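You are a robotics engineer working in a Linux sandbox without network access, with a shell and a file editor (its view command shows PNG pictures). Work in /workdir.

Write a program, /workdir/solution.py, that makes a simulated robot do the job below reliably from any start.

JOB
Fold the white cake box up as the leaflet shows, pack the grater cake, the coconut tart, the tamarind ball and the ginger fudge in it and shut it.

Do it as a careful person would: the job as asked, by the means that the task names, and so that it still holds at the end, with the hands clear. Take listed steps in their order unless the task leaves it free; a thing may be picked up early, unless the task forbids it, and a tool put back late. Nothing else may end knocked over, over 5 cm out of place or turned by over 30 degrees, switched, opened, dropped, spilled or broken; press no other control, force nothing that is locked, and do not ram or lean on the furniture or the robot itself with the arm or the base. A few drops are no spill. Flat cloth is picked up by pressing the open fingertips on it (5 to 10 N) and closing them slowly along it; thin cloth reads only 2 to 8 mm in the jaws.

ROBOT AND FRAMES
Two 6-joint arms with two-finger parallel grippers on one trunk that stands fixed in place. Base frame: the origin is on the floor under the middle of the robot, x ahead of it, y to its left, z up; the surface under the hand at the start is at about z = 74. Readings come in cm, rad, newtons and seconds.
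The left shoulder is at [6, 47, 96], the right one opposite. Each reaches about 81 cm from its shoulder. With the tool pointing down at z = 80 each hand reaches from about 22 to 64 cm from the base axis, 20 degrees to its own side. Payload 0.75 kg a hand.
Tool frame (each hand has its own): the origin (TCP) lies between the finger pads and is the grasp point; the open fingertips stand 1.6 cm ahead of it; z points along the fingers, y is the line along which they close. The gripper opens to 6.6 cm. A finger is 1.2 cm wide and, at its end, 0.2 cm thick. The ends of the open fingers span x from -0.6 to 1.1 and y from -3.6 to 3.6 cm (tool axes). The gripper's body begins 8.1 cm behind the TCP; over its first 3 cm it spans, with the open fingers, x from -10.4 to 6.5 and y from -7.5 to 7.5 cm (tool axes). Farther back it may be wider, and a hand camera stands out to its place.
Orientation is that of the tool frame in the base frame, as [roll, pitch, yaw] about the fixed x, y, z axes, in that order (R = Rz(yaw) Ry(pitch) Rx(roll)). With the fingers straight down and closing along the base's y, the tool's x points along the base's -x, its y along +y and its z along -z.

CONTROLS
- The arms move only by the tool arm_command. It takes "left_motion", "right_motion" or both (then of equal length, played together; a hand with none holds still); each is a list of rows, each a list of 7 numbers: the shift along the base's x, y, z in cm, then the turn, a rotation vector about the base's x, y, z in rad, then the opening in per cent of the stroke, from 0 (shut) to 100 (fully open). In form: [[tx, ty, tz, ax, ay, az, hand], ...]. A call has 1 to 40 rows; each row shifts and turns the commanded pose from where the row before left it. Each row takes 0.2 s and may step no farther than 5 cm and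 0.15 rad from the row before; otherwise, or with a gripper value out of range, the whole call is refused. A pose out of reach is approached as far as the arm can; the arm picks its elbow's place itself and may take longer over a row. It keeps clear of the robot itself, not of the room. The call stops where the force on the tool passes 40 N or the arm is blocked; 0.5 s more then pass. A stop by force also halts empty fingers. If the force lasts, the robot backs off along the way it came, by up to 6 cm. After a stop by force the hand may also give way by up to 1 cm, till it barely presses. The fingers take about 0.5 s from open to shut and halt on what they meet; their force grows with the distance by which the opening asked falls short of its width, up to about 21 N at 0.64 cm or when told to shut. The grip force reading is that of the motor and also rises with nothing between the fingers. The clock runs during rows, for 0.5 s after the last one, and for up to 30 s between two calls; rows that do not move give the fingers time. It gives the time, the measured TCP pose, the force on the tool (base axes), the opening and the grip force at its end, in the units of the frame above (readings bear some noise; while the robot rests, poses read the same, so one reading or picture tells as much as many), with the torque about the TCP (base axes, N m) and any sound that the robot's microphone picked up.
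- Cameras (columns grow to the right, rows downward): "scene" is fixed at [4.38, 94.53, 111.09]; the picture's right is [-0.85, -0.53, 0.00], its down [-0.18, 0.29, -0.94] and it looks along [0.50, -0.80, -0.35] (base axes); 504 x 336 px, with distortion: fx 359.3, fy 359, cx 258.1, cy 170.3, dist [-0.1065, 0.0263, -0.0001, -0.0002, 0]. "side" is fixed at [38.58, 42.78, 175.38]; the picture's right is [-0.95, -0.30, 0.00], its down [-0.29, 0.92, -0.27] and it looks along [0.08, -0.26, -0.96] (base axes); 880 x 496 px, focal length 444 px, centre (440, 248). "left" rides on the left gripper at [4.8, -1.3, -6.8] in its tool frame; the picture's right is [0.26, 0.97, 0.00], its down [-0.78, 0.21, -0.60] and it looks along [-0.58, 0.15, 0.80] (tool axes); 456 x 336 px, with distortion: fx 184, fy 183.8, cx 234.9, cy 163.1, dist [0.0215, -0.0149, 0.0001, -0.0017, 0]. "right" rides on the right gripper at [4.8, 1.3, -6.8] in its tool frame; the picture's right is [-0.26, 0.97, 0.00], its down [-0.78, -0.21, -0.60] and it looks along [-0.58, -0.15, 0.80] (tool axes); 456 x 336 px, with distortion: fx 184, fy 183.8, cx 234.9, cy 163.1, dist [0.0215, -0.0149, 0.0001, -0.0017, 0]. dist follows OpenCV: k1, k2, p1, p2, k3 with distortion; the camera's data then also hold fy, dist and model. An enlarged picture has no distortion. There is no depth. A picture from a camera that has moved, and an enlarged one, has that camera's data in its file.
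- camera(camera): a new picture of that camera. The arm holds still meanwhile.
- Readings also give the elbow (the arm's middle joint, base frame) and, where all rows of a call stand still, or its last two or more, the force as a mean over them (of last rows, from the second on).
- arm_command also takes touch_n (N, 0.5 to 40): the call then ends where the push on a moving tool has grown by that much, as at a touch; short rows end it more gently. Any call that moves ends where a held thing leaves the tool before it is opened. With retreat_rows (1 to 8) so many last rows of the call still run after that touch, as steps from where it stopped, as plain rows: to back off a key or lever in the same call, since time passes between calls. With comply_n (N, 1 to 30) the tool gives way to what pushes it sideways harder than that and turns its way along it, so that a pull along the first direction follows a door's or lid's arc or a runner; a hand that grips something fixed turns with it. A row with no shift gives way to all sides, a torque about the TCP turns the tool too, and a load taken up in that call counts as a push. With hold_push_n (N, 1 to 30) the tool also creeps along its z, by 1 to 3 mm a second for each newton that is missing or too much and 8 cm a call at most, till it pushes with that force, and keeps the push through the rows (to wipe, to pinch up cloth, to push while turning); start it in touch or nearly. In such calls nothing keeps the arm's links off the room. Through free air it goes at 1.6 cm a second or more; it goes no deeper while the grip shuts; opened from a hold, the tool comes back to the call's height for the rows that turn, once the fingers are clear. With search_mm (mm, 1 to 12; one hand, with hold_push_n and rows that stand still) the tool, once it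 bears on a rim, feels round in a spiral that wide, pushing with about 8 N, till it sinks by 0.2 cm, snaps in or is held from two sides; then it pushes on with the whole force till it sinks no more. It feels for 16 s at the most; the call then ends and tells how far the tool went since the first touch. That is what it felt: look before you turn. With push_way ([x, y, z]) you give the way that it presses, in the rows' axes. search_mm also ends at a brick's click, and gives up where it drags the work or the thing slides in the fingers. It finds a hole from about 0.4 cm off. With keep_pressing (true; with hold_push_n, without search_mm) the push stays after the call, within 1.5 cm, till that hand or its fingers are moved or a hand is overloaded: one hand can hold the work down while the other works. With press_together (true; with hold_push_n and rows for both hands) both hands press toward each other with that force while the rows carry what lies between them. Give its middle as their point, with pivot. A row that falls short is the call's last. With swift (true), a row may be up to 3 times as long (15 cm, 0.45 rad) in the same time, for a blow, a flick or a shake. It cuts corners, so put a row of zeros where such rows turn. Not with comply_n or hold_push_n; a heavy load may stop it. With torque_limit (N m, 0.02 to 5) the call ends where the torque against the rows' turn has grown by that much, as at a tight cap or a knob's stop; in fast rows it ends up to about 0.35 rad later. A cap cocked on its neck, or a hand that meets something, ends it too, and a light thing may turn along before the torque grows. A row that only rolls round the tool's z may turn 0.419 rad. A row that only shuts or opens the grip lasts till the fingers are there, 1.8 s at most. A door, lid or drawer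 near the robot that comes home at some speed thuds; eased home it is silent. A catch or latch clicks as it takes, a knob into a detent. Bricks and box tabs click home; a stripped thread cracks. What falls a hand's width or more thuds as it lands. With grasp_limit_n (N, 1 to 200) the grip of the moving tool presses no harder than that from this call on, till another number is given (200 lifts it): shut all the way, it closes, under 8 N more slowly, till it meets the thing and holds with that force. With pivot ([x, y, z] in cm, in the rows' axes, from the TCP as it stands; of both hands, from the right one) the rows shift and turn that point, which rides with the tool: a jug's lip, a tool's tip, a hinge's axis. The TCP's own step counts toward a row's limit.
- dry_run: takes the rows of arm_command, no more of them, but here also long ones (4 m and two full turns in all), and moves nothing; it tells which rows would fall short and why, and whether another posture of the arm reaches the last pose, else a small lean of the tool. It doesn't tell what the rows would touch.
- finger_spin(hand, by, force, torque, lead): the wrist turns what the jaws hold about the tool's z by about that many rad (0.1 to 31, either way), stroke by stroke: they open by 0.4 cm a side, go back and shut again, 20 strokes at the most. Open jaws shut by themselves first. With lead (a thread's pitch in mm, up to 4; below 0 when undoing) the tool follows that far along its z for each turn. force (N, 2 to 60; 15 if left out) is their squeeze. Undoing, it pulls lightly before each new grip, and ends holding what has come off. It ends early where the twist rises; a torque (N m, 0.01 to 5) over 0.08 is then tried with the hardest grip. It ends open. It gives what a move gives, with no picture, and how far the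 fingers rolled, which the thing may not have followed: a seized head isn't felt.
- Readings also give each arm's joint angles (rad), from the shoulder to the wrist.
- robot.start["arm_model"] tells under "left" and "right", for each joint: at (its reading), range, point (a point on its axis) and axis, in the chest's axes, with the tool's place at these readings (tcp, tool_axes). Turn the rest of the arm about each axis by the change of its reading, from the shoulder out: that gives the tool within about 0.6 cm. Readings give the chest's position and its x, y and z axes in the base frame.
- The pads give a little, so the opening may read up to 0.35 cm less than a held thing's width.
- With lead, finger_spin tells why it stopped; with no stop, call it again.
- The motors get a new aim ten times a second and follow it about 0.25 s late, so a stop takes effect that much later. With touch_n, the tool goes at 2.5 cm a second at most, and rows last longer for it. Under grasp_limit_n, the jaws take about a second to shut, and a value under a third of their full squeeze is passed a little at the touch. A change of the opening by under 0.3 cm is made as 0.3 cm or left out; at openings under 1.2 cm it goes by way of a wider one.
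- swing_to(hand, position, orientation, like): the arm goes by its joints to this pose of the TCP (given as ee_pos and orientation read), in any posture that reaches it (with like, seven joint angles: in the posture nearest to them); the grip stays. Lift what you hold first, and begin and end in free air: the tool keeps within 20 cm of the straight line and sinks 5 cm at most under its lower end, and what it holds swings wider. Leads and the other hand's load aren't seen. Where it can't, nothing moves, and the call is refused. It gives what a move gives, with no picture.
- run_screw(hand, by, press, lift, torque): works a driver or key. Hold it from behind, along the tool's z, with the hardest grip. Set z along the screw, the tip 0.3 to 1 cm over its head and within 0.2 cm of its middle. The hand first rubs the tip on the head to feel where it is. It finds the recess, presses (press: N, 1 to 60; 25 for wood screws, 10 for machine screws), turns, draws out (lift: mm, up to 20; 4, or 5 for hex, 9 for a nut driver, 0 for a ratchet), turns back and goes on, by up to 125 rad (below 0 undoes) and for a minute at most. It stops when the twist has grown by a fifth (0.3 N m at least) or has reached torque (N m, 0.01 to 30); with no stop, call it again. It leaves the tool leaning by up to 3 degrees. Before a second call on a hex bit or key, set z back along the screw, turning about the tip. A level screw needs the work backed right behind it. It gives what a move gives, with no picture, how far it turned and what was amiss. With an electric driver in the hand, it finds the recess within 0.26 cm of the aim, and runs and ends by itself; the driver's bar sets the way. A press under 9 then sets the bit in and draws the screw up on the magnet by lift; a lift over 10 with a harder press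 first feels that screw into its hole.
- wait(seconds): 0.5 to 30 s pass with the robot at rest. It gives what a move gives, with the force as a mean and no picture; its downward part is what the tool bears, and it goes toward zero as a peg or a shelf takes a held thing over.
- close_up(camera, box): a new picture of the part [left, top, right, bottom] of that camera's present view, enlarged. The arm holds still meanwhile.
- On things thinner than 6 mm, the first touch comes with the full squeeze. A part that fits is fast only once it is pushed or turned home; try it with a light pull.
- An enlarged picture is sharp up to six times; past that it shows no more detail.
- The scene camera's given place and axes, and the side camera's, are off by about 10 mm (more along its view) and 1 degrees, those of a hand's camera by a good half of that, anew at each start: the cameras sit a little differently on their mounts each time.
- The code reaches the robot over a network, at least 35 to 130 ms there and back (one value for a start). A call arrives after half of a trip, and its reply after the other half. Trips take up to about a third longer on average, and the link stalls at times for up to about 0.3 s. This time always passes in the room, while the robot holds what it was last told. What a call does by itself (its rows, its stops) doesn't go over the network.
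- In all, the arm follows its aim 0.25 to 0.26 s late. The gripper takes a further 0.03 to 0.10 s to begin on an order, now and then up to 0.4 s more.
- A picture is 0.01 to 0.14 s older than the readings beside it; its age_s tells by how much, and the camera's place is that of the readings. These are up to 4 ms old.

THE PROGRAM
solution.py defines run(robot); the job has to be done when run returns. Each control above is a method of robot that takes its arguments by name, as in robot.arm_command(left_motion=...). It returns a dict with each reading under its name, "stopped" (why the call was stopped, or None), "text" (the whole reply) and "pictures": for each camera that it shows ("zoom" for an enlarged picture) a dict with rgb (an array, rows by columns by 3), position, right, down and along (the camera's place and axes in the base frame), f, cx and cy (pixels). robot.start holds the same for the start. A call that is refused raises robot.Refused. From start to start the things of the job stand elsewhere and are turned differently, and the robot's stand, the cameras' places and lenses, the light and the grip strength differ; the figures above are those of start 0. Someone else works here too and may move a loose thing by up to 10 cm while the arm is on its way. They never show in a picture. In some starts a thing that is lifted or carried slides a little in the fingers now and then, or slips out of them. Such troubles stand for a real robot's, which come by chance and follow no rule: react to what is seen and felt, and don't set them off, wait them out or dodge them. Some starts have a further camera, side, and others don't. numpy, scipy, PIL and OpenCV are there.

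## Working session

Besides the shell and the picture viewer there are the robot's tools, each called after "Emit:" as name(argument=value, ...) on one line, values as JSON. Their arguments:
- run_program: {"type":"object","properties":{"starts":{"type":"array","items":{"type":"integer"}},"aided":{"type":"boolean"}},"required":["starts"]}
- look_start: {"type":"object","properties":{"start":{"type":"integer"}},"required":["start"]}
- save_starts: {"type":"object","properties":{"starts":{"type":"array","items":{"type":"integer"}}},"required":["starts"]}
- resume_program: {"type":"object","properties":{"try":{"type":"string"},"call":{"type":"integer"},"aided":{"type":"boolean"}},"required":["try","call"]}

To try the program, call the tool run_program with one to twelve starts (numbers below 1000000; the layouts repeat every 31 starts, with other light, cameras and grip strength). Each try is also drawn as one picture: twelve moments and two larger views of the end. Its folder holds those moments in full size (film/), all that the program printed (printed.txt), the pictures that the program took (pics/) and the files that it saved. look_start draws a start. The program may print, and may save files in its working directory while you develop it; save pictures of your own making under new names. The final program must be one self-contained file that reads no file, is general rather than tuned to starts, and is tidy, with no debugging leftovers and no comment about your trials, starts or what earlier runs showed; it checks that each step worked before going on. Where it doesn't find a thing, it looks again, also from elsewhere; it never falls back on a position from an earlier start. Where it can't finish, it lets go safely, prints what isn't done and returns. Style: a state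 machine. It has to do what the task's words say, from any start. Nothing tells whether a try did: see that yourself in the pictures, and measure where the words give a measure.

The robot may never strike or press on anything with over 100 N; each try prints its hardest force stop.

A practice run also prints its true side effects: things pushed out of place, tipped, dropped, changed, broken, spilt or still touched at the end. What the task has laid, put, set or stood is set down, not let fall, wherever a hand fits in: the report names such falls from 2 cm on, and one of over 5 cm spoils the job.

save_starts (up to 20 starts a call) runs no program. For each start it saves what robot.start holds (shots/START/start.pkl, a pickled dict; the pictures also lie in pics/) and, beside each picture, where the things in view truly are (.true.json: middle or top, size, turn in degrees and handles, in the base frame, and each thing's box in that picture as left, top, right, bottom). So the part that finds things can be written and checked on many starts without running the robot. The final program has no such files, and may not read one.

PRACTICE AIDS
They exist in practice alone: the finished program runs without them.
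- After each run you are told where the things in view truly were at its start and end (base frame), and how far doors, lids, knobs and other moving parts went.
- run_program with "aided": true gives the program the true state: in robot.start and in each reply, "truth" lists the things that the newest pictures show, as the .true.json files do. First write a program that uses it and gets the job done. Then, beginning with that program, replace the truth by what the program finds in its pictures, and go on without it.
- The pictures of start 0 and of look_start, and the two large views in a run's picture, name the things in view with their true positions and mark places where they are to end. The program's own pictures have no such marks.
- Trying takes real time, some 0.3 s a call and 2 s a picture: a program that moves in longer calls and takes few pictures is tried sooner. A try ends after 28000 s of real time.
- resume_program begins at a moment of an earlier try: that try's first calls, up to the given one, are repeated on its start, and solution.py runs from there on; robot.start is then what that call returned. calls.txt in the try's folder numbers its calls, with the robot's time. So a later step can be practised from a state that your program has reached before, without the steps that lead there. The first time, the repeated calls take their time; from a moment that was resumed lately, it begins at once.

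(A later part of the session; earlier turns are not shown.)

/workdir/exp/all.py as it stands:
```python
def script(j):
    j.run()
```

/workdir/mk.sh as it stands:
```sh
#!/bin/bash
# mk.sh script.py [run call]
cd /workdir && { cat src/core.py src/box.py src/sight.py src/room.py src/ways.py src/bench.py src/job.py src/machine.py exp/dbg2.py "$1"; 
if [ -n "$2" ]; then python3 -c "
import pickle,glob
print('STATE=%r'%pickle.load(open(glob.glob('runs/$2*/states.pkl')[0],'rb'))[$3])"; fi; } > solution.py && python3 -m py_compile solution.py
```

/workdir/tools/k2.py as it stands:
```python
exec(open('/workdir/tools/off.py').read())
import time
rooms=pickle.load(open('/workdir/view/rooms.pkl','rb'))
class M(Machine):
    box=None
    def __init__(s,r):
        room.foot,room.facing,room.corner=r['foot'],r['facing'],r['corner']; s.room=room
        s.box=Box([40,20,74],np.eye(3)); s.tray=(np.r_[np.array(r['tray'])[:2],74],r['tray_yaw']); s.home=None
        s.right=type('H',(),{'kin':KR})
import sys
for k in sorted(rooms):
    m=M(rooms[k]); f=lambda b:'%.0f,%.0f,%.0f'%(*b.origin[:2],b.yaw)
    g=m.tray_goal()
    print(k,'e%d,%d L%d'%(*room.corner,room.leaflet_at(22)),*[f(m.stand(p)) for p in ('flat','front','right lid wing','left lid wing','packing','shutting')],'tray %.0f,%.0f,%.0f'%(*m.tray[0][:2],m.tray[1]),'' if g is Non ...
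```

```bash
cd /workdir; sed -n 331,520p src/job.py; cat src/machine.py
```

```text
        def way(box, *variant):
            return wall_way(box, *variant) + lower_way(box, *variant)
        poses, variant = self.approach(left, way, swayed((0, -8, 8, -15, 15, -25, 25), .005))
        left.move(poses[1:2])
        left.reach(poses[2], .3)
        left.move(poses[3:10])
        self.busy.add(left)
        self.expect(slide=.6, turn=2, folds={'back wall': (87, 8), 'lid': (max(34, self.box.folds['lid']), 12)})
        self.look()
        return variant

    def raise_back(self):
        self.hold_box()
        poses = wall_way(self.box, *self.stand_wall())
        if self.box.folds['back wall'] > 78:
            self.done.add('back raised')
        self.left.move(poses[-2:4:-1] + [above(poses[0], 3)])
        self.busy.clear()
        self.lift_off(self.right)
        self.expect(slide=.6, turn=2, folds={'back wall': (14, 10), 'lid': (14, 10)})
        self.look()

    def shut(self):
        """Bring the lid down with the left hand while the right one stops the box and tucks the flap in."""
        left, right = self.left, self.right
        variants = {(turn, lean, flip): abs(turn) * .03 + abs(lean - 48) * .01 + .1 * flip
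                    for turn in (0, -8, 8) for lean in (48, 42, 54) for flip in (False, True)}
        self.withdraw(left)
        tucks, stop = self.approach(right, stop_way, variants)
        right.move(tucks[1:2])
        right.reach(tucks[2], .3)
        variant = self.stand_wall()
        left.move(lower_way(self.box, *variant)[:4])
        self.expect(slide=.6, turn=2, folds={'back wall': (88, 2), 'lid': (max(61, self.box.folds['lid']), 6), 'lid flap': (60, 6)})
        self.look()
        if self.box.folds['back wall'] < 78 or self.box.closure < 138:
            raise Setback('the lid did not come down as it should')
        for _ in range(3):
            self.tuck_flap(lower_way(self.box, *variant), stop_way(self.box, *stop))
            if self.box.closure > CLOSED:
                break
        left.shift(self.box.axes @ [0, 8, 10])
        self.busy.clear()
        self.withdraw(right)
        self.expect(slide=.6, turn=2)
        self.look(outcomes=LIDS)

    def tuck_flap(self, lowers, tucks):
        """Turn the flap of the half open lid in over the front wall, and press the lid home."""
        left, right = self.left, self.right
        right.move(tucks[3:5])
        right.move(tucks[5:9])
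        self.move({left: lowers[4:], right: tucks[9:11]})
        right.move(tucks[11:])
        left.press(12, 12)
        self.expect(slide=.6, turn=2)
        self.look(outcomes=(SHUT, AJAR))

    # ------------------------------------------------------------ tray and sweets

    def glance(self):
        """Note the sweets that the right hand's camera shows well; gives those and the picture."""
        view = self.photo('right')
        found = find_sweets(view, self.room, TABLE + .35)
        self.sweets.update(found)
        return found, view

    def look_over(self, spot, distance, jitter=0):
        right = self.right
        self.withdraw(self.left)
        spot = spot + np.r_[np.random.uniform(-jitter, jitter, 2), 0]
        self.watch(right, spot, distance,
                   lambda pose, q: -pose[1][2, 2] - .1 * np.abs(q - right.q).max() + .04 * jitter * np.random.rand())
        return self.glance()

    def spot_tray(self, sweets, view):
        views = [view] + [self.photo(view.name) for view in self.fixed]
        near, yaw, turn = (*self.tray, 36) if self.tray else (np.median([place for place, _ in sweets.values()], axis=0), 0, 90)
        *tray, fit = find_tray(views, near, yaw, 12, turn)
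        if fit < .25:
            raise Setback('the tray was not found')
        self.tray = tray

    def survey(self):
        sweets, view = self.look_over(self.tray[0] if self.tray else np.array([50, -7, TABLE]), 27, 3)
        if not self.tray and len(sweets) < 3:
            raise Setback('the sweets were not found')
        self.spot_tray(sweets, view)

    def move_tray(self, goal):
        """Slide the tray by a fingertip set in its middle."""
        right = self.right

        def way(_, *variant):
            return slide_way(self.tray[0] + TRAY_FLOOR * UP, goal + TRAY_FLOOR * UP, *variant)
        self.withdraw(self.left)
        poses, _ = self.approach(right, way, self.presses(right, self.tray[0]), lambda: self.spot_tray(*self.glance()))
        self.home = self.home or self.tray
        self.slide(right, poses, 8)
        self.tray, self.sweets = (goal, self.tray[1]), {}
        self.survey()
        self.withdraw(right)

    def seek(self, name):
        """Look for a sweet on the tray, in the box, between the two and round about."""
        for share, jitter in ((0, 2), (1, 2), (.5, 3), (0, 12), (1, 12), (.5, 18)):
            if name in self.look_over(self.tray[0] + share * (self.box.origin - self.tray[0]), 27, jitter)[0]:
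                return

    def crowding(self, name, pose):
        """By how much the open fingers round a sweet lack room beside the others and the box's walls."""
        p, R, opening = pose
        tips = p + np.outer([-.5, .5], R[:, 1] * opening)
        walls = np.abs(np.abs((tips - self.box.origin) @ self.box.axes)[:, :2].max(1) - 8.3)
        others = [np.linalg.norm((tips - place)[:, :2], axis=1) - 2.4 for other, (place, _) in self.sweets.items() if other != name]
        return max(0, 1.2 - np.min([walls] + others))

    def pack(self, name):
        right = self.right

        def way(box, *variant):
            return pack_way(box, name, *self.sweets[name], *variant)

        def look():
            if name not in self.glance()[0]:
                del self.sweets[name]
                raise Setback('the %s is not where it was' % name)
        self.withdraw(self.left)
        variants = {(heading, turn, lean, flip): lean * .004 + abs(turn) * .004 + abs(heading - 50) * .0005
                    + .2 * self.crowding(name, way(self.box, heading, turn, lean, flip)[2])
                    for heading in range(-70, 171, 30) for turn in (0, -12) for lean in (0, 10, 16, 21, 26) for flip in (False, True)}
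        poses, variant = self.approach(right, way, variants, look)
        right.reach(poses[1], .25)
        right.move([(*poses[2], 4)])
        right.grip(0, 6, grasp_limit_n=3)
        try:
            self.bring(name, lambda box: way(box, *variant))
        except Setback:
            del self.sweets[name]
            if right.width > 1.2:
                right.move([above((right.p, None, 0), max(0, poses[3][0][2] - right.p[2])), poses[3], (*poses[2][:2], 0)], laden=True)
            raise

    def bring(self, name, way):
        """Take the sweet in the right hand to its spot in the box, and set it down."""
        right = self.right

        def carry(poses):
            right.move(poses, laden=True)
            if right.width < 1.2:
                raise Setback('the %s is not in the hand' % name)
        carry(way(self.box)[3:5])
        self.look()
        poses = way(self.box)
        if right.kin.follow(right.q, poses[4:])[1] < -.05:
            raise Setback('the box is out of reach')
        carry(poses[4:6])
        carry([(*poses[6], 4)])
        right.grip(right.width + .9, 5)
        right.shift(9 * UP)
        self.sweets[name] = self.box.at(*SPOTS[name], CARD), 0
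        self.done.add(name)

    def check_packing(self):
        """See that each sweet lies in the box, clear of where the lid's wings and flap will go."""
        self.sweets = {}
        for jitter in (0, 4, 4):
            if len(self.sweets) < len(SPOTS):
                self.look_over(self.box.origin, 23, jitter)
        self.look()
        for name in SPOTS:
            if name not in self.sweets:
                self.seek(name)
            if name not in self.sweets:
                print('The %s was set down in the box, but shows neither there nor elsewhere.' % name)
                continue
            place, yaw = self.sweets[name]
            x, y, _ = ((SWEETS[name][0] @ yawed(yaw).T + place - self.box.origin) @ self.box.axes).T
            if np.abs(x).max() > 7.1 or y.min() < -7.1 or y.max() > 8.6:
                self.done.discard(name)
        if self.done >= set(SPOTS):
            self.done.add('packed')


# ---------------------------------------------------------------- the state machine

class Machine(Job):
    """decide() names the state that serves the first goal not yet met; a setback leads to recover() and a new decision."""
    PATIENCE = {'place_blank': 20, 'carry': 16, 'move_tray': 8, 'take_front': 8, 'lift_lid': 8}
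    STIRRED = {'lift_lid': [{'lid': (10, 10)}], 'take_front': [{'lid': (12, 8), 'inner wall': (10, 10)}],
               'soften_back': [{'lid': (8, 8), 'back wall': (6, 8)}], 'lift_front': FRONTS, 'roll_front': FRONTS, 'seat_front': FRONTS,
               'raise_back': LIDS + [{'lid': (8, 8), 'back wall': (6, 8)}], 'shut': LIDS}

    # ------------------------------------------------------------ where things should stand

    def stand(self, phase):
        """Where the box is within reach of both hands for a phase of the work."""
        edge, shoulder = self.room.corner[0], self.right.kin.shoulder
        if phase == 'flat':
            return self.box.stood(max(np.clip(self.room.leaflet_at(22) - 18.5, 39.5, 42.5), edge + 9.5), 22.5, 8)
        if phase == 'front':
            return self.box.stood(max(39, edge + 9), 20, -12)
        x = max({'packing': 35, 'shutting': 36}.get(phase, 37.5), edge + 6)
        y = shoulder[1] + np.sqrt((62.3 if phase == 'packing' else 65.5) ** 2 - (x - shoulder[0]) ** 2)
        if phase == 'packing':
            return self.box.stood(x, y, -15)
        if phase == 'shutting':
            stands = [self.box.stood(x, y + shift, -12) for shift in range(14)]
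            return next((box for box in stands if self.gap([box], *(self.home or self.tray)) > .5), stands[-1])
        lid = min(43.2, self.room.leaflet_at(35) - 19) if phase == 'right lid wing' else 45
        return self.box.stood(x, y, -np.degrees(np.arcsin((lid - x) / 24)))

    @staticmethod
    def gap(boxes, place, yaw, front=8.8):
        """How far a tray at a place is from boxes that reach so far to the front."""
        points = np.array([box.at(x, y) for box in boxes for x in np.linspace(-8.3, 8.3, 5) for y in np.linspace(-front, 8, 6)])
        return (np.abs((points - place) @ yawed(yaw)) - TRAY / 2)[:, :2].max(1).min()

    def tray_goal(self):
        """The nearest place at which the tray is on the table, within reach and out of the way."""
        here, yaw = self.tray
        flat, packing = [self.stand('flat'), self.stand('front')], [self.stand('packing')]

        def cost(place):
            gap = min(self.gap(flat, place, yaw, 20), self.gap(packing, place, yaw))
            reach = np.linalg.norm((place - self.right.kin.shoulder)[:2])
            return max(0, 2 - gap) + max(0, reach - 60) + 2 * max(0, 8 - self.room.inside(place)) + .1 * np.linalg.norm(place - here)
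        best = min((np.array([x, y, TABLE]) for x in range(42, 62, 2) for y in np.arange(-24, 0, 1.5)), key=cost)
        return best if cost(here) > cost(best) + 1 else None

    def next_draw(self):
        """By which end to draw the flat blank, and whereto. One that lies far askew is swung round bit by bit."""
        goal, shoulder = self.stand('flat'), self.left.kin.shoulder
        if abs(wrapped(goal.yaw - self.box.yaw)) < 36:
            front, back = (goal.at(0, y) - self.box.at(0, y) for y in ENDS)
            y = ENDS[int(np.linalg.norm(front) / .8 < abs(back @ goal.axes[:, 0]) / 2)]
            return y, goal.at(0, y)

        def draws(box):
            for y, heading, length in product(ENDS + (-8, 22), range(0, 360, 30), (7, 15)):
                way = box.at(0, y) + np.outer([0, 1], np.r_[polar(heading, length), 0])
                reach = np.linalg.norm((way - shoulder)[:, :2], axis=1)
                if self.room.inside(way) > 2 and 27 < reach.min() and reach.max() < 63 and self.room.off_leaflet(way) > 4:
                    yield y, way[1]

        def cost(box):
            rim, middle = box.origin + RIM @ box.axes[:, :2].T, box.at(0, 6.7)
            room = min(self.room.off_leaflet(rim), rim[:, 0].min() - 18, self.room.inside(middle) - 7,
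                       np.linalg.norm(rim - self.tray[0], axis=1).min() - 13)
            return .3 * np.linalg.norm(middle - goal.at(0, 6.7)) + .4 * abs(wrapped(box.yaw - goal.yaw)) + 1.5 * max(0, -room)
        plans = [(0, self.box, None)]
        for _ in range(3):
            ahead = [(spent, box.drawn(*draw), first or draw) for spent, box, first in plans for draw in draws(box)]
            plans = sorted(((.3 * spent + cost(box), box, first) for spent, box, first in ahead), key=lambda plan: plan[0])[:14]
        if not plans:
            raise Setback('the blank is out of reach')
        return plans[0][2]

    def place_blank(self):
        self.draw_blank(*self.next_draw())

    def astray(self, phase, cm, degrees):
        goal = self.stand(phase)
        return np.linalg.norm(goal.origin - self.box.origin) > cm or abs(wrapped(goal.yaw - self.box.yaw)) > degrees

    def unfolded(self, names, good, enough):
        """The first of some panels that has not yet stood well; after two tries, less will do."""
        for name in names:
            if self.box.folds[name] >= (good if self.tries[name] < 2 else enough):
                self.done.add(name)
        return next((name for name in names if name not in self.done), None)

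    # ------------------------------------------------------------ deciding

    def decide(self):
        for stage in (self.get_ready, self.fold_sides, self.fold_front, self.fold_lid, self.fill, self.finish):
            step = stage()
            if step:
                return step

    def get_ready(self):
        if 'found' not in self.done:
            return self.find_blank,
        if 'lost' in self.done:
            return self.find_again,
        if 'left learnt' not in self.done:
            return self.learn_left,
        if not self.tray:
            return self.survey,
        if 'tray placed' not in self.done:
            goal = self.tray_goal()
            if goal is not None and self.tries['move_tray'] < 3:
                return self.move_tray, goal
            self.done.add('tray placed')

    def fold_sides(self):
        side, ear = self.unfolded(SIDES, 85.5, 83), self.unfolded(BACK_EARS, 83, 76)
        if not side and not ear and 'back softened' in self.done:
            return self.holding_front and (self.release_front,)
        if self.holding_front:
            return (self.raise_side, side) if side else (self.turn_ear, ear) if ear else (self.soften_back,)
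        if self.astray('flat', 2.2, 6):
            return self.place_blank,
        if 'right learnt' not in self.done:
            return self.learn_right,
        return (self.lift_lid,) if self.box.folds['lid'] < 9 else (self.take_front,)

    def fold_front(self):
        if 'front seated' in self.done:
            return None
        if self.rolled:
            return self.seat_front,
        ear = self.unfolded(FRONT_EARS, 83, 76)
        if self.astray('front', 3.5, 10):
            return self.carry, self.stand('front')
        if ear:
            return self.turn_front_ear, ear
        return (self.lift_front,) if self.box.folds['front wall'] < 30 else (self.roll_front,)

    def fold_lid(self):
        wing, flap = self.unfolded(WINGS, 90, 87), self.unfolded(['lid flap'], 45, 40)
        if wing:
            outward = (self.box.at(0, 24) - self.stand(wing).at(0, 24))[0] * (1 if wing == 'right lid wing' else -1)
            if self.astray(wing, 2.5, 12) or outward > 1.2:
                return self.carry, self.stand(wing)
            return self.raise_wing, wing
        if flap or 'back raised' not in self.done:
            if self.astray('left lid wing', 3.5, 15):
                return self.carry, self.stand('left lid wing')
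            return (self.raise_flap, flap) if flap else (self.raise_back,)

    def fill(self):
        if 'packed' in self.done:
            return None
        name = next((name for name in SPOTS if name not in self.done), None)
        if not name:
            return self.check_packing,
        if self.astray('packing', 1.5, 8):
            return self.carry, self.stand('packing')
        return (self.pack if name in self.sweets else self.seek), name

    def finish(self):
        if self.box.closure < CLOSED:
            return (self.carry, self.stand('shutting')) if self.astray('shutting', 2, 8) else (self.shut,)
        if self.home and np.linalg.norm(self.tray[0] - self.home[0]) > 2:
            return self.move_tray, self.home[0]

    # ------------------------------------------------------------ setbacks

    def let_go_of_all(self):
        for hand in self.hands:
            if not (hand is self.right and self.holding_front):
                with suppress(Setback):
                    if self.box and hand.tip[2] < TABLE + self.headroom:
                        hand.let_go(min(max(hand.width + 1.5, 3), STROKE), 5)
                with suppress(Setback):
                    self.withdraw(hand)

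    def recover(self, outcomes):
        """Let go, and see how things stand now."""
        self.let_go_of_all()
        self.lifted &= self.holding_front
        if self.box:
            self.expect(slide=1.5, turn=5, bend=3)
            try:
                self.look(self.left, outcomes=outcomes)
            except Setback:
                self.done.add('lost')

    def find_again(self):
        """Look for the box from elsewhere, with less trust in what was known of it."""
        self.grasp, self.lifted = None, False
        self.let_go_of_all()
        spot = self.box.at(*np.random.uniform(-6, 6, 2))
        self.watch(self.left, spot, 30, lambda pose, q: -pose[1][2, 2] + .2 * np.random.rand())
        self.expect(self.box.level(), slide=3, turn=10, bend=8)
        if self.tracker.update([self.photo(name) for name in ['left'] + [view.name for view in self.fixed]]):
            self.look()
            self.done.discard('lost')

    def step(self, state, *arguments):
        """Run one state; False if it has been tried too often."""
        names = [name for name in arguments if isinstance(name, str)]
        key = names[0] if names and state != self.seek else state.__name__
        self.tries[key] += 1
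        if self.tries[key] > self.PATIENCE.get(key, 6):
            return False
        try:
            state(*arguments)
        except Setback as setback:
            print('%s: %s' % (' '.join([state.__name__] + names), setback))
            self.recover(self.STIRRED.get(state.__name__, [{name: (45, 35) for name in names if name in PANELS}]))
        return True

    def run(self):
        step = self.decide()
        while step and self.step(*step):
            step = self.decide()
        self.grasp = None
        self.let_go_of_all()
        if step:
            goals = {'the box is not folded': 'back raised' in self.done, 'the sweets are not all packed': 'packed' in self.done,
                     'the lid is not shut': 'packed' in self.done and self.box.closure >= CLOSED}
            undone = [text for text, met in goals.items() if not met] or ['the tray is not back in its place']
            print('Gave up at %s: %s.' % (step[0].__name__, ', '.join(undone)))
        else:
            print('The box is folded, packed and shut.')


def run(robot):
    Machine(robot).run()
```

```bash
cd /workdir; ./mk.sh exp/all.py; cat tools/rep.py; cat tools/k3.py
```

```text
import sys,glob,re,os
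n=sys.argv[1] if len(sys.argv)>1 else '1'
runs=sorted(glob.glob('/workdir/runs/*'))
runs=runs[-int(n):] if len(n)<3 else [r for a in sys.argv[1:] for r in runs if os.path.basename(r).startswith(a)]
ab={'find_blank':'','learn_left':'','learn_right':'','survey':'sv','place_blank':'pl','draw_blank':'pl','lift_lid':'lid','take_front':'tf','raise_side':'S','turn_ear':'E','soften_back':'soft','release_front':'','carry':'c','turn_front_ear':'FE','lift_front':'lf','roll_front':'roll','seat_front':'seat','raise_wing':'W','raise_flap':'flap','raise_back':'back','pack':'p','check_packing':'chk','move_tray':'tray'}
for r in runs:
    o=[]; L=open(r+'/out.txt').read().split('\n'); last={}
    for i,l in enumerate(L):
        m=re.match(r'(\d+) (\w+) ?(.*?) ?t\d+$',l)
        if m:
            s=ab.get(m[2],m[2]); a=m[3]
            key={'S':a[:1].upper()+'side','E':a[:1].upper()+'bear','FE':a[:1].upper()+'fear','W':a[:1].upper()+'wing','flap':'flap','roll':'fwall','lf':'fwall','lid':'lid','shut':'lid'}.get(s)
            v=''
            for k in L[i+1:]:
                if re.match(r'\d+ \w+ .*t\d+$|END',k): break
                g=key and re.search(r' %s=(\S+)'%key,k)
                if g: v='='+g[1]
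            if s: o.append((m[1]+':' if key or s=='chk' else '')+s+(a[:1] if s in('S','E','FE','W') else '')+v)
        elif l and not l.startswith(' ') and not l.startswith('END'): o.append('['+l[:110]+']')
        elif 'thud' in l: o.append('THUD')
    print(os.path.basename(r),' '.join(o))
exec(open('/workdir/tools/k2.py').read().split('import sys')[0])
for lay,x,y,yaw in ((5,53.5,33.5,160),(5,50,40,-170),(5,45,30,-140),(5,48,35,100),(0,42,36,175),(7,52,38,165),(17,40,38,170),(13,50,36,-100)):
    m=M(rooms[lay]); g=m.tray_goal(); m.tray=(m.tray[0] if g is None else g,m.tray[1]); m.left=type('H',(),{'kin':KL}); m.box=Box([x,y,74],yawed(yaw)); o=[]
    for k in range(20):
        if not m.astray('flat',2.2,6): break
        e,to=m.next_draw(); sc=KL.best(lambda *v:slide_way(m.box.at(0,e,CARD),to+CARD*UP,*v),m.presses(m.left,m.box.at(0,e)))[0]
        m.box=m.box.drawn(e,to); rim=np.array([m.box.at(*p) for p in RIM]); r=min(room.off_leaflet(rim),rim[:,0].min()-19)
        o.append('%d:%d%s%s'%(e,m.box.yaw,'(k%.1f)'%sc if sc<0 else '','(r%d)'%r if r<-1 else ''))
    print(lay,yaw,*o)
```

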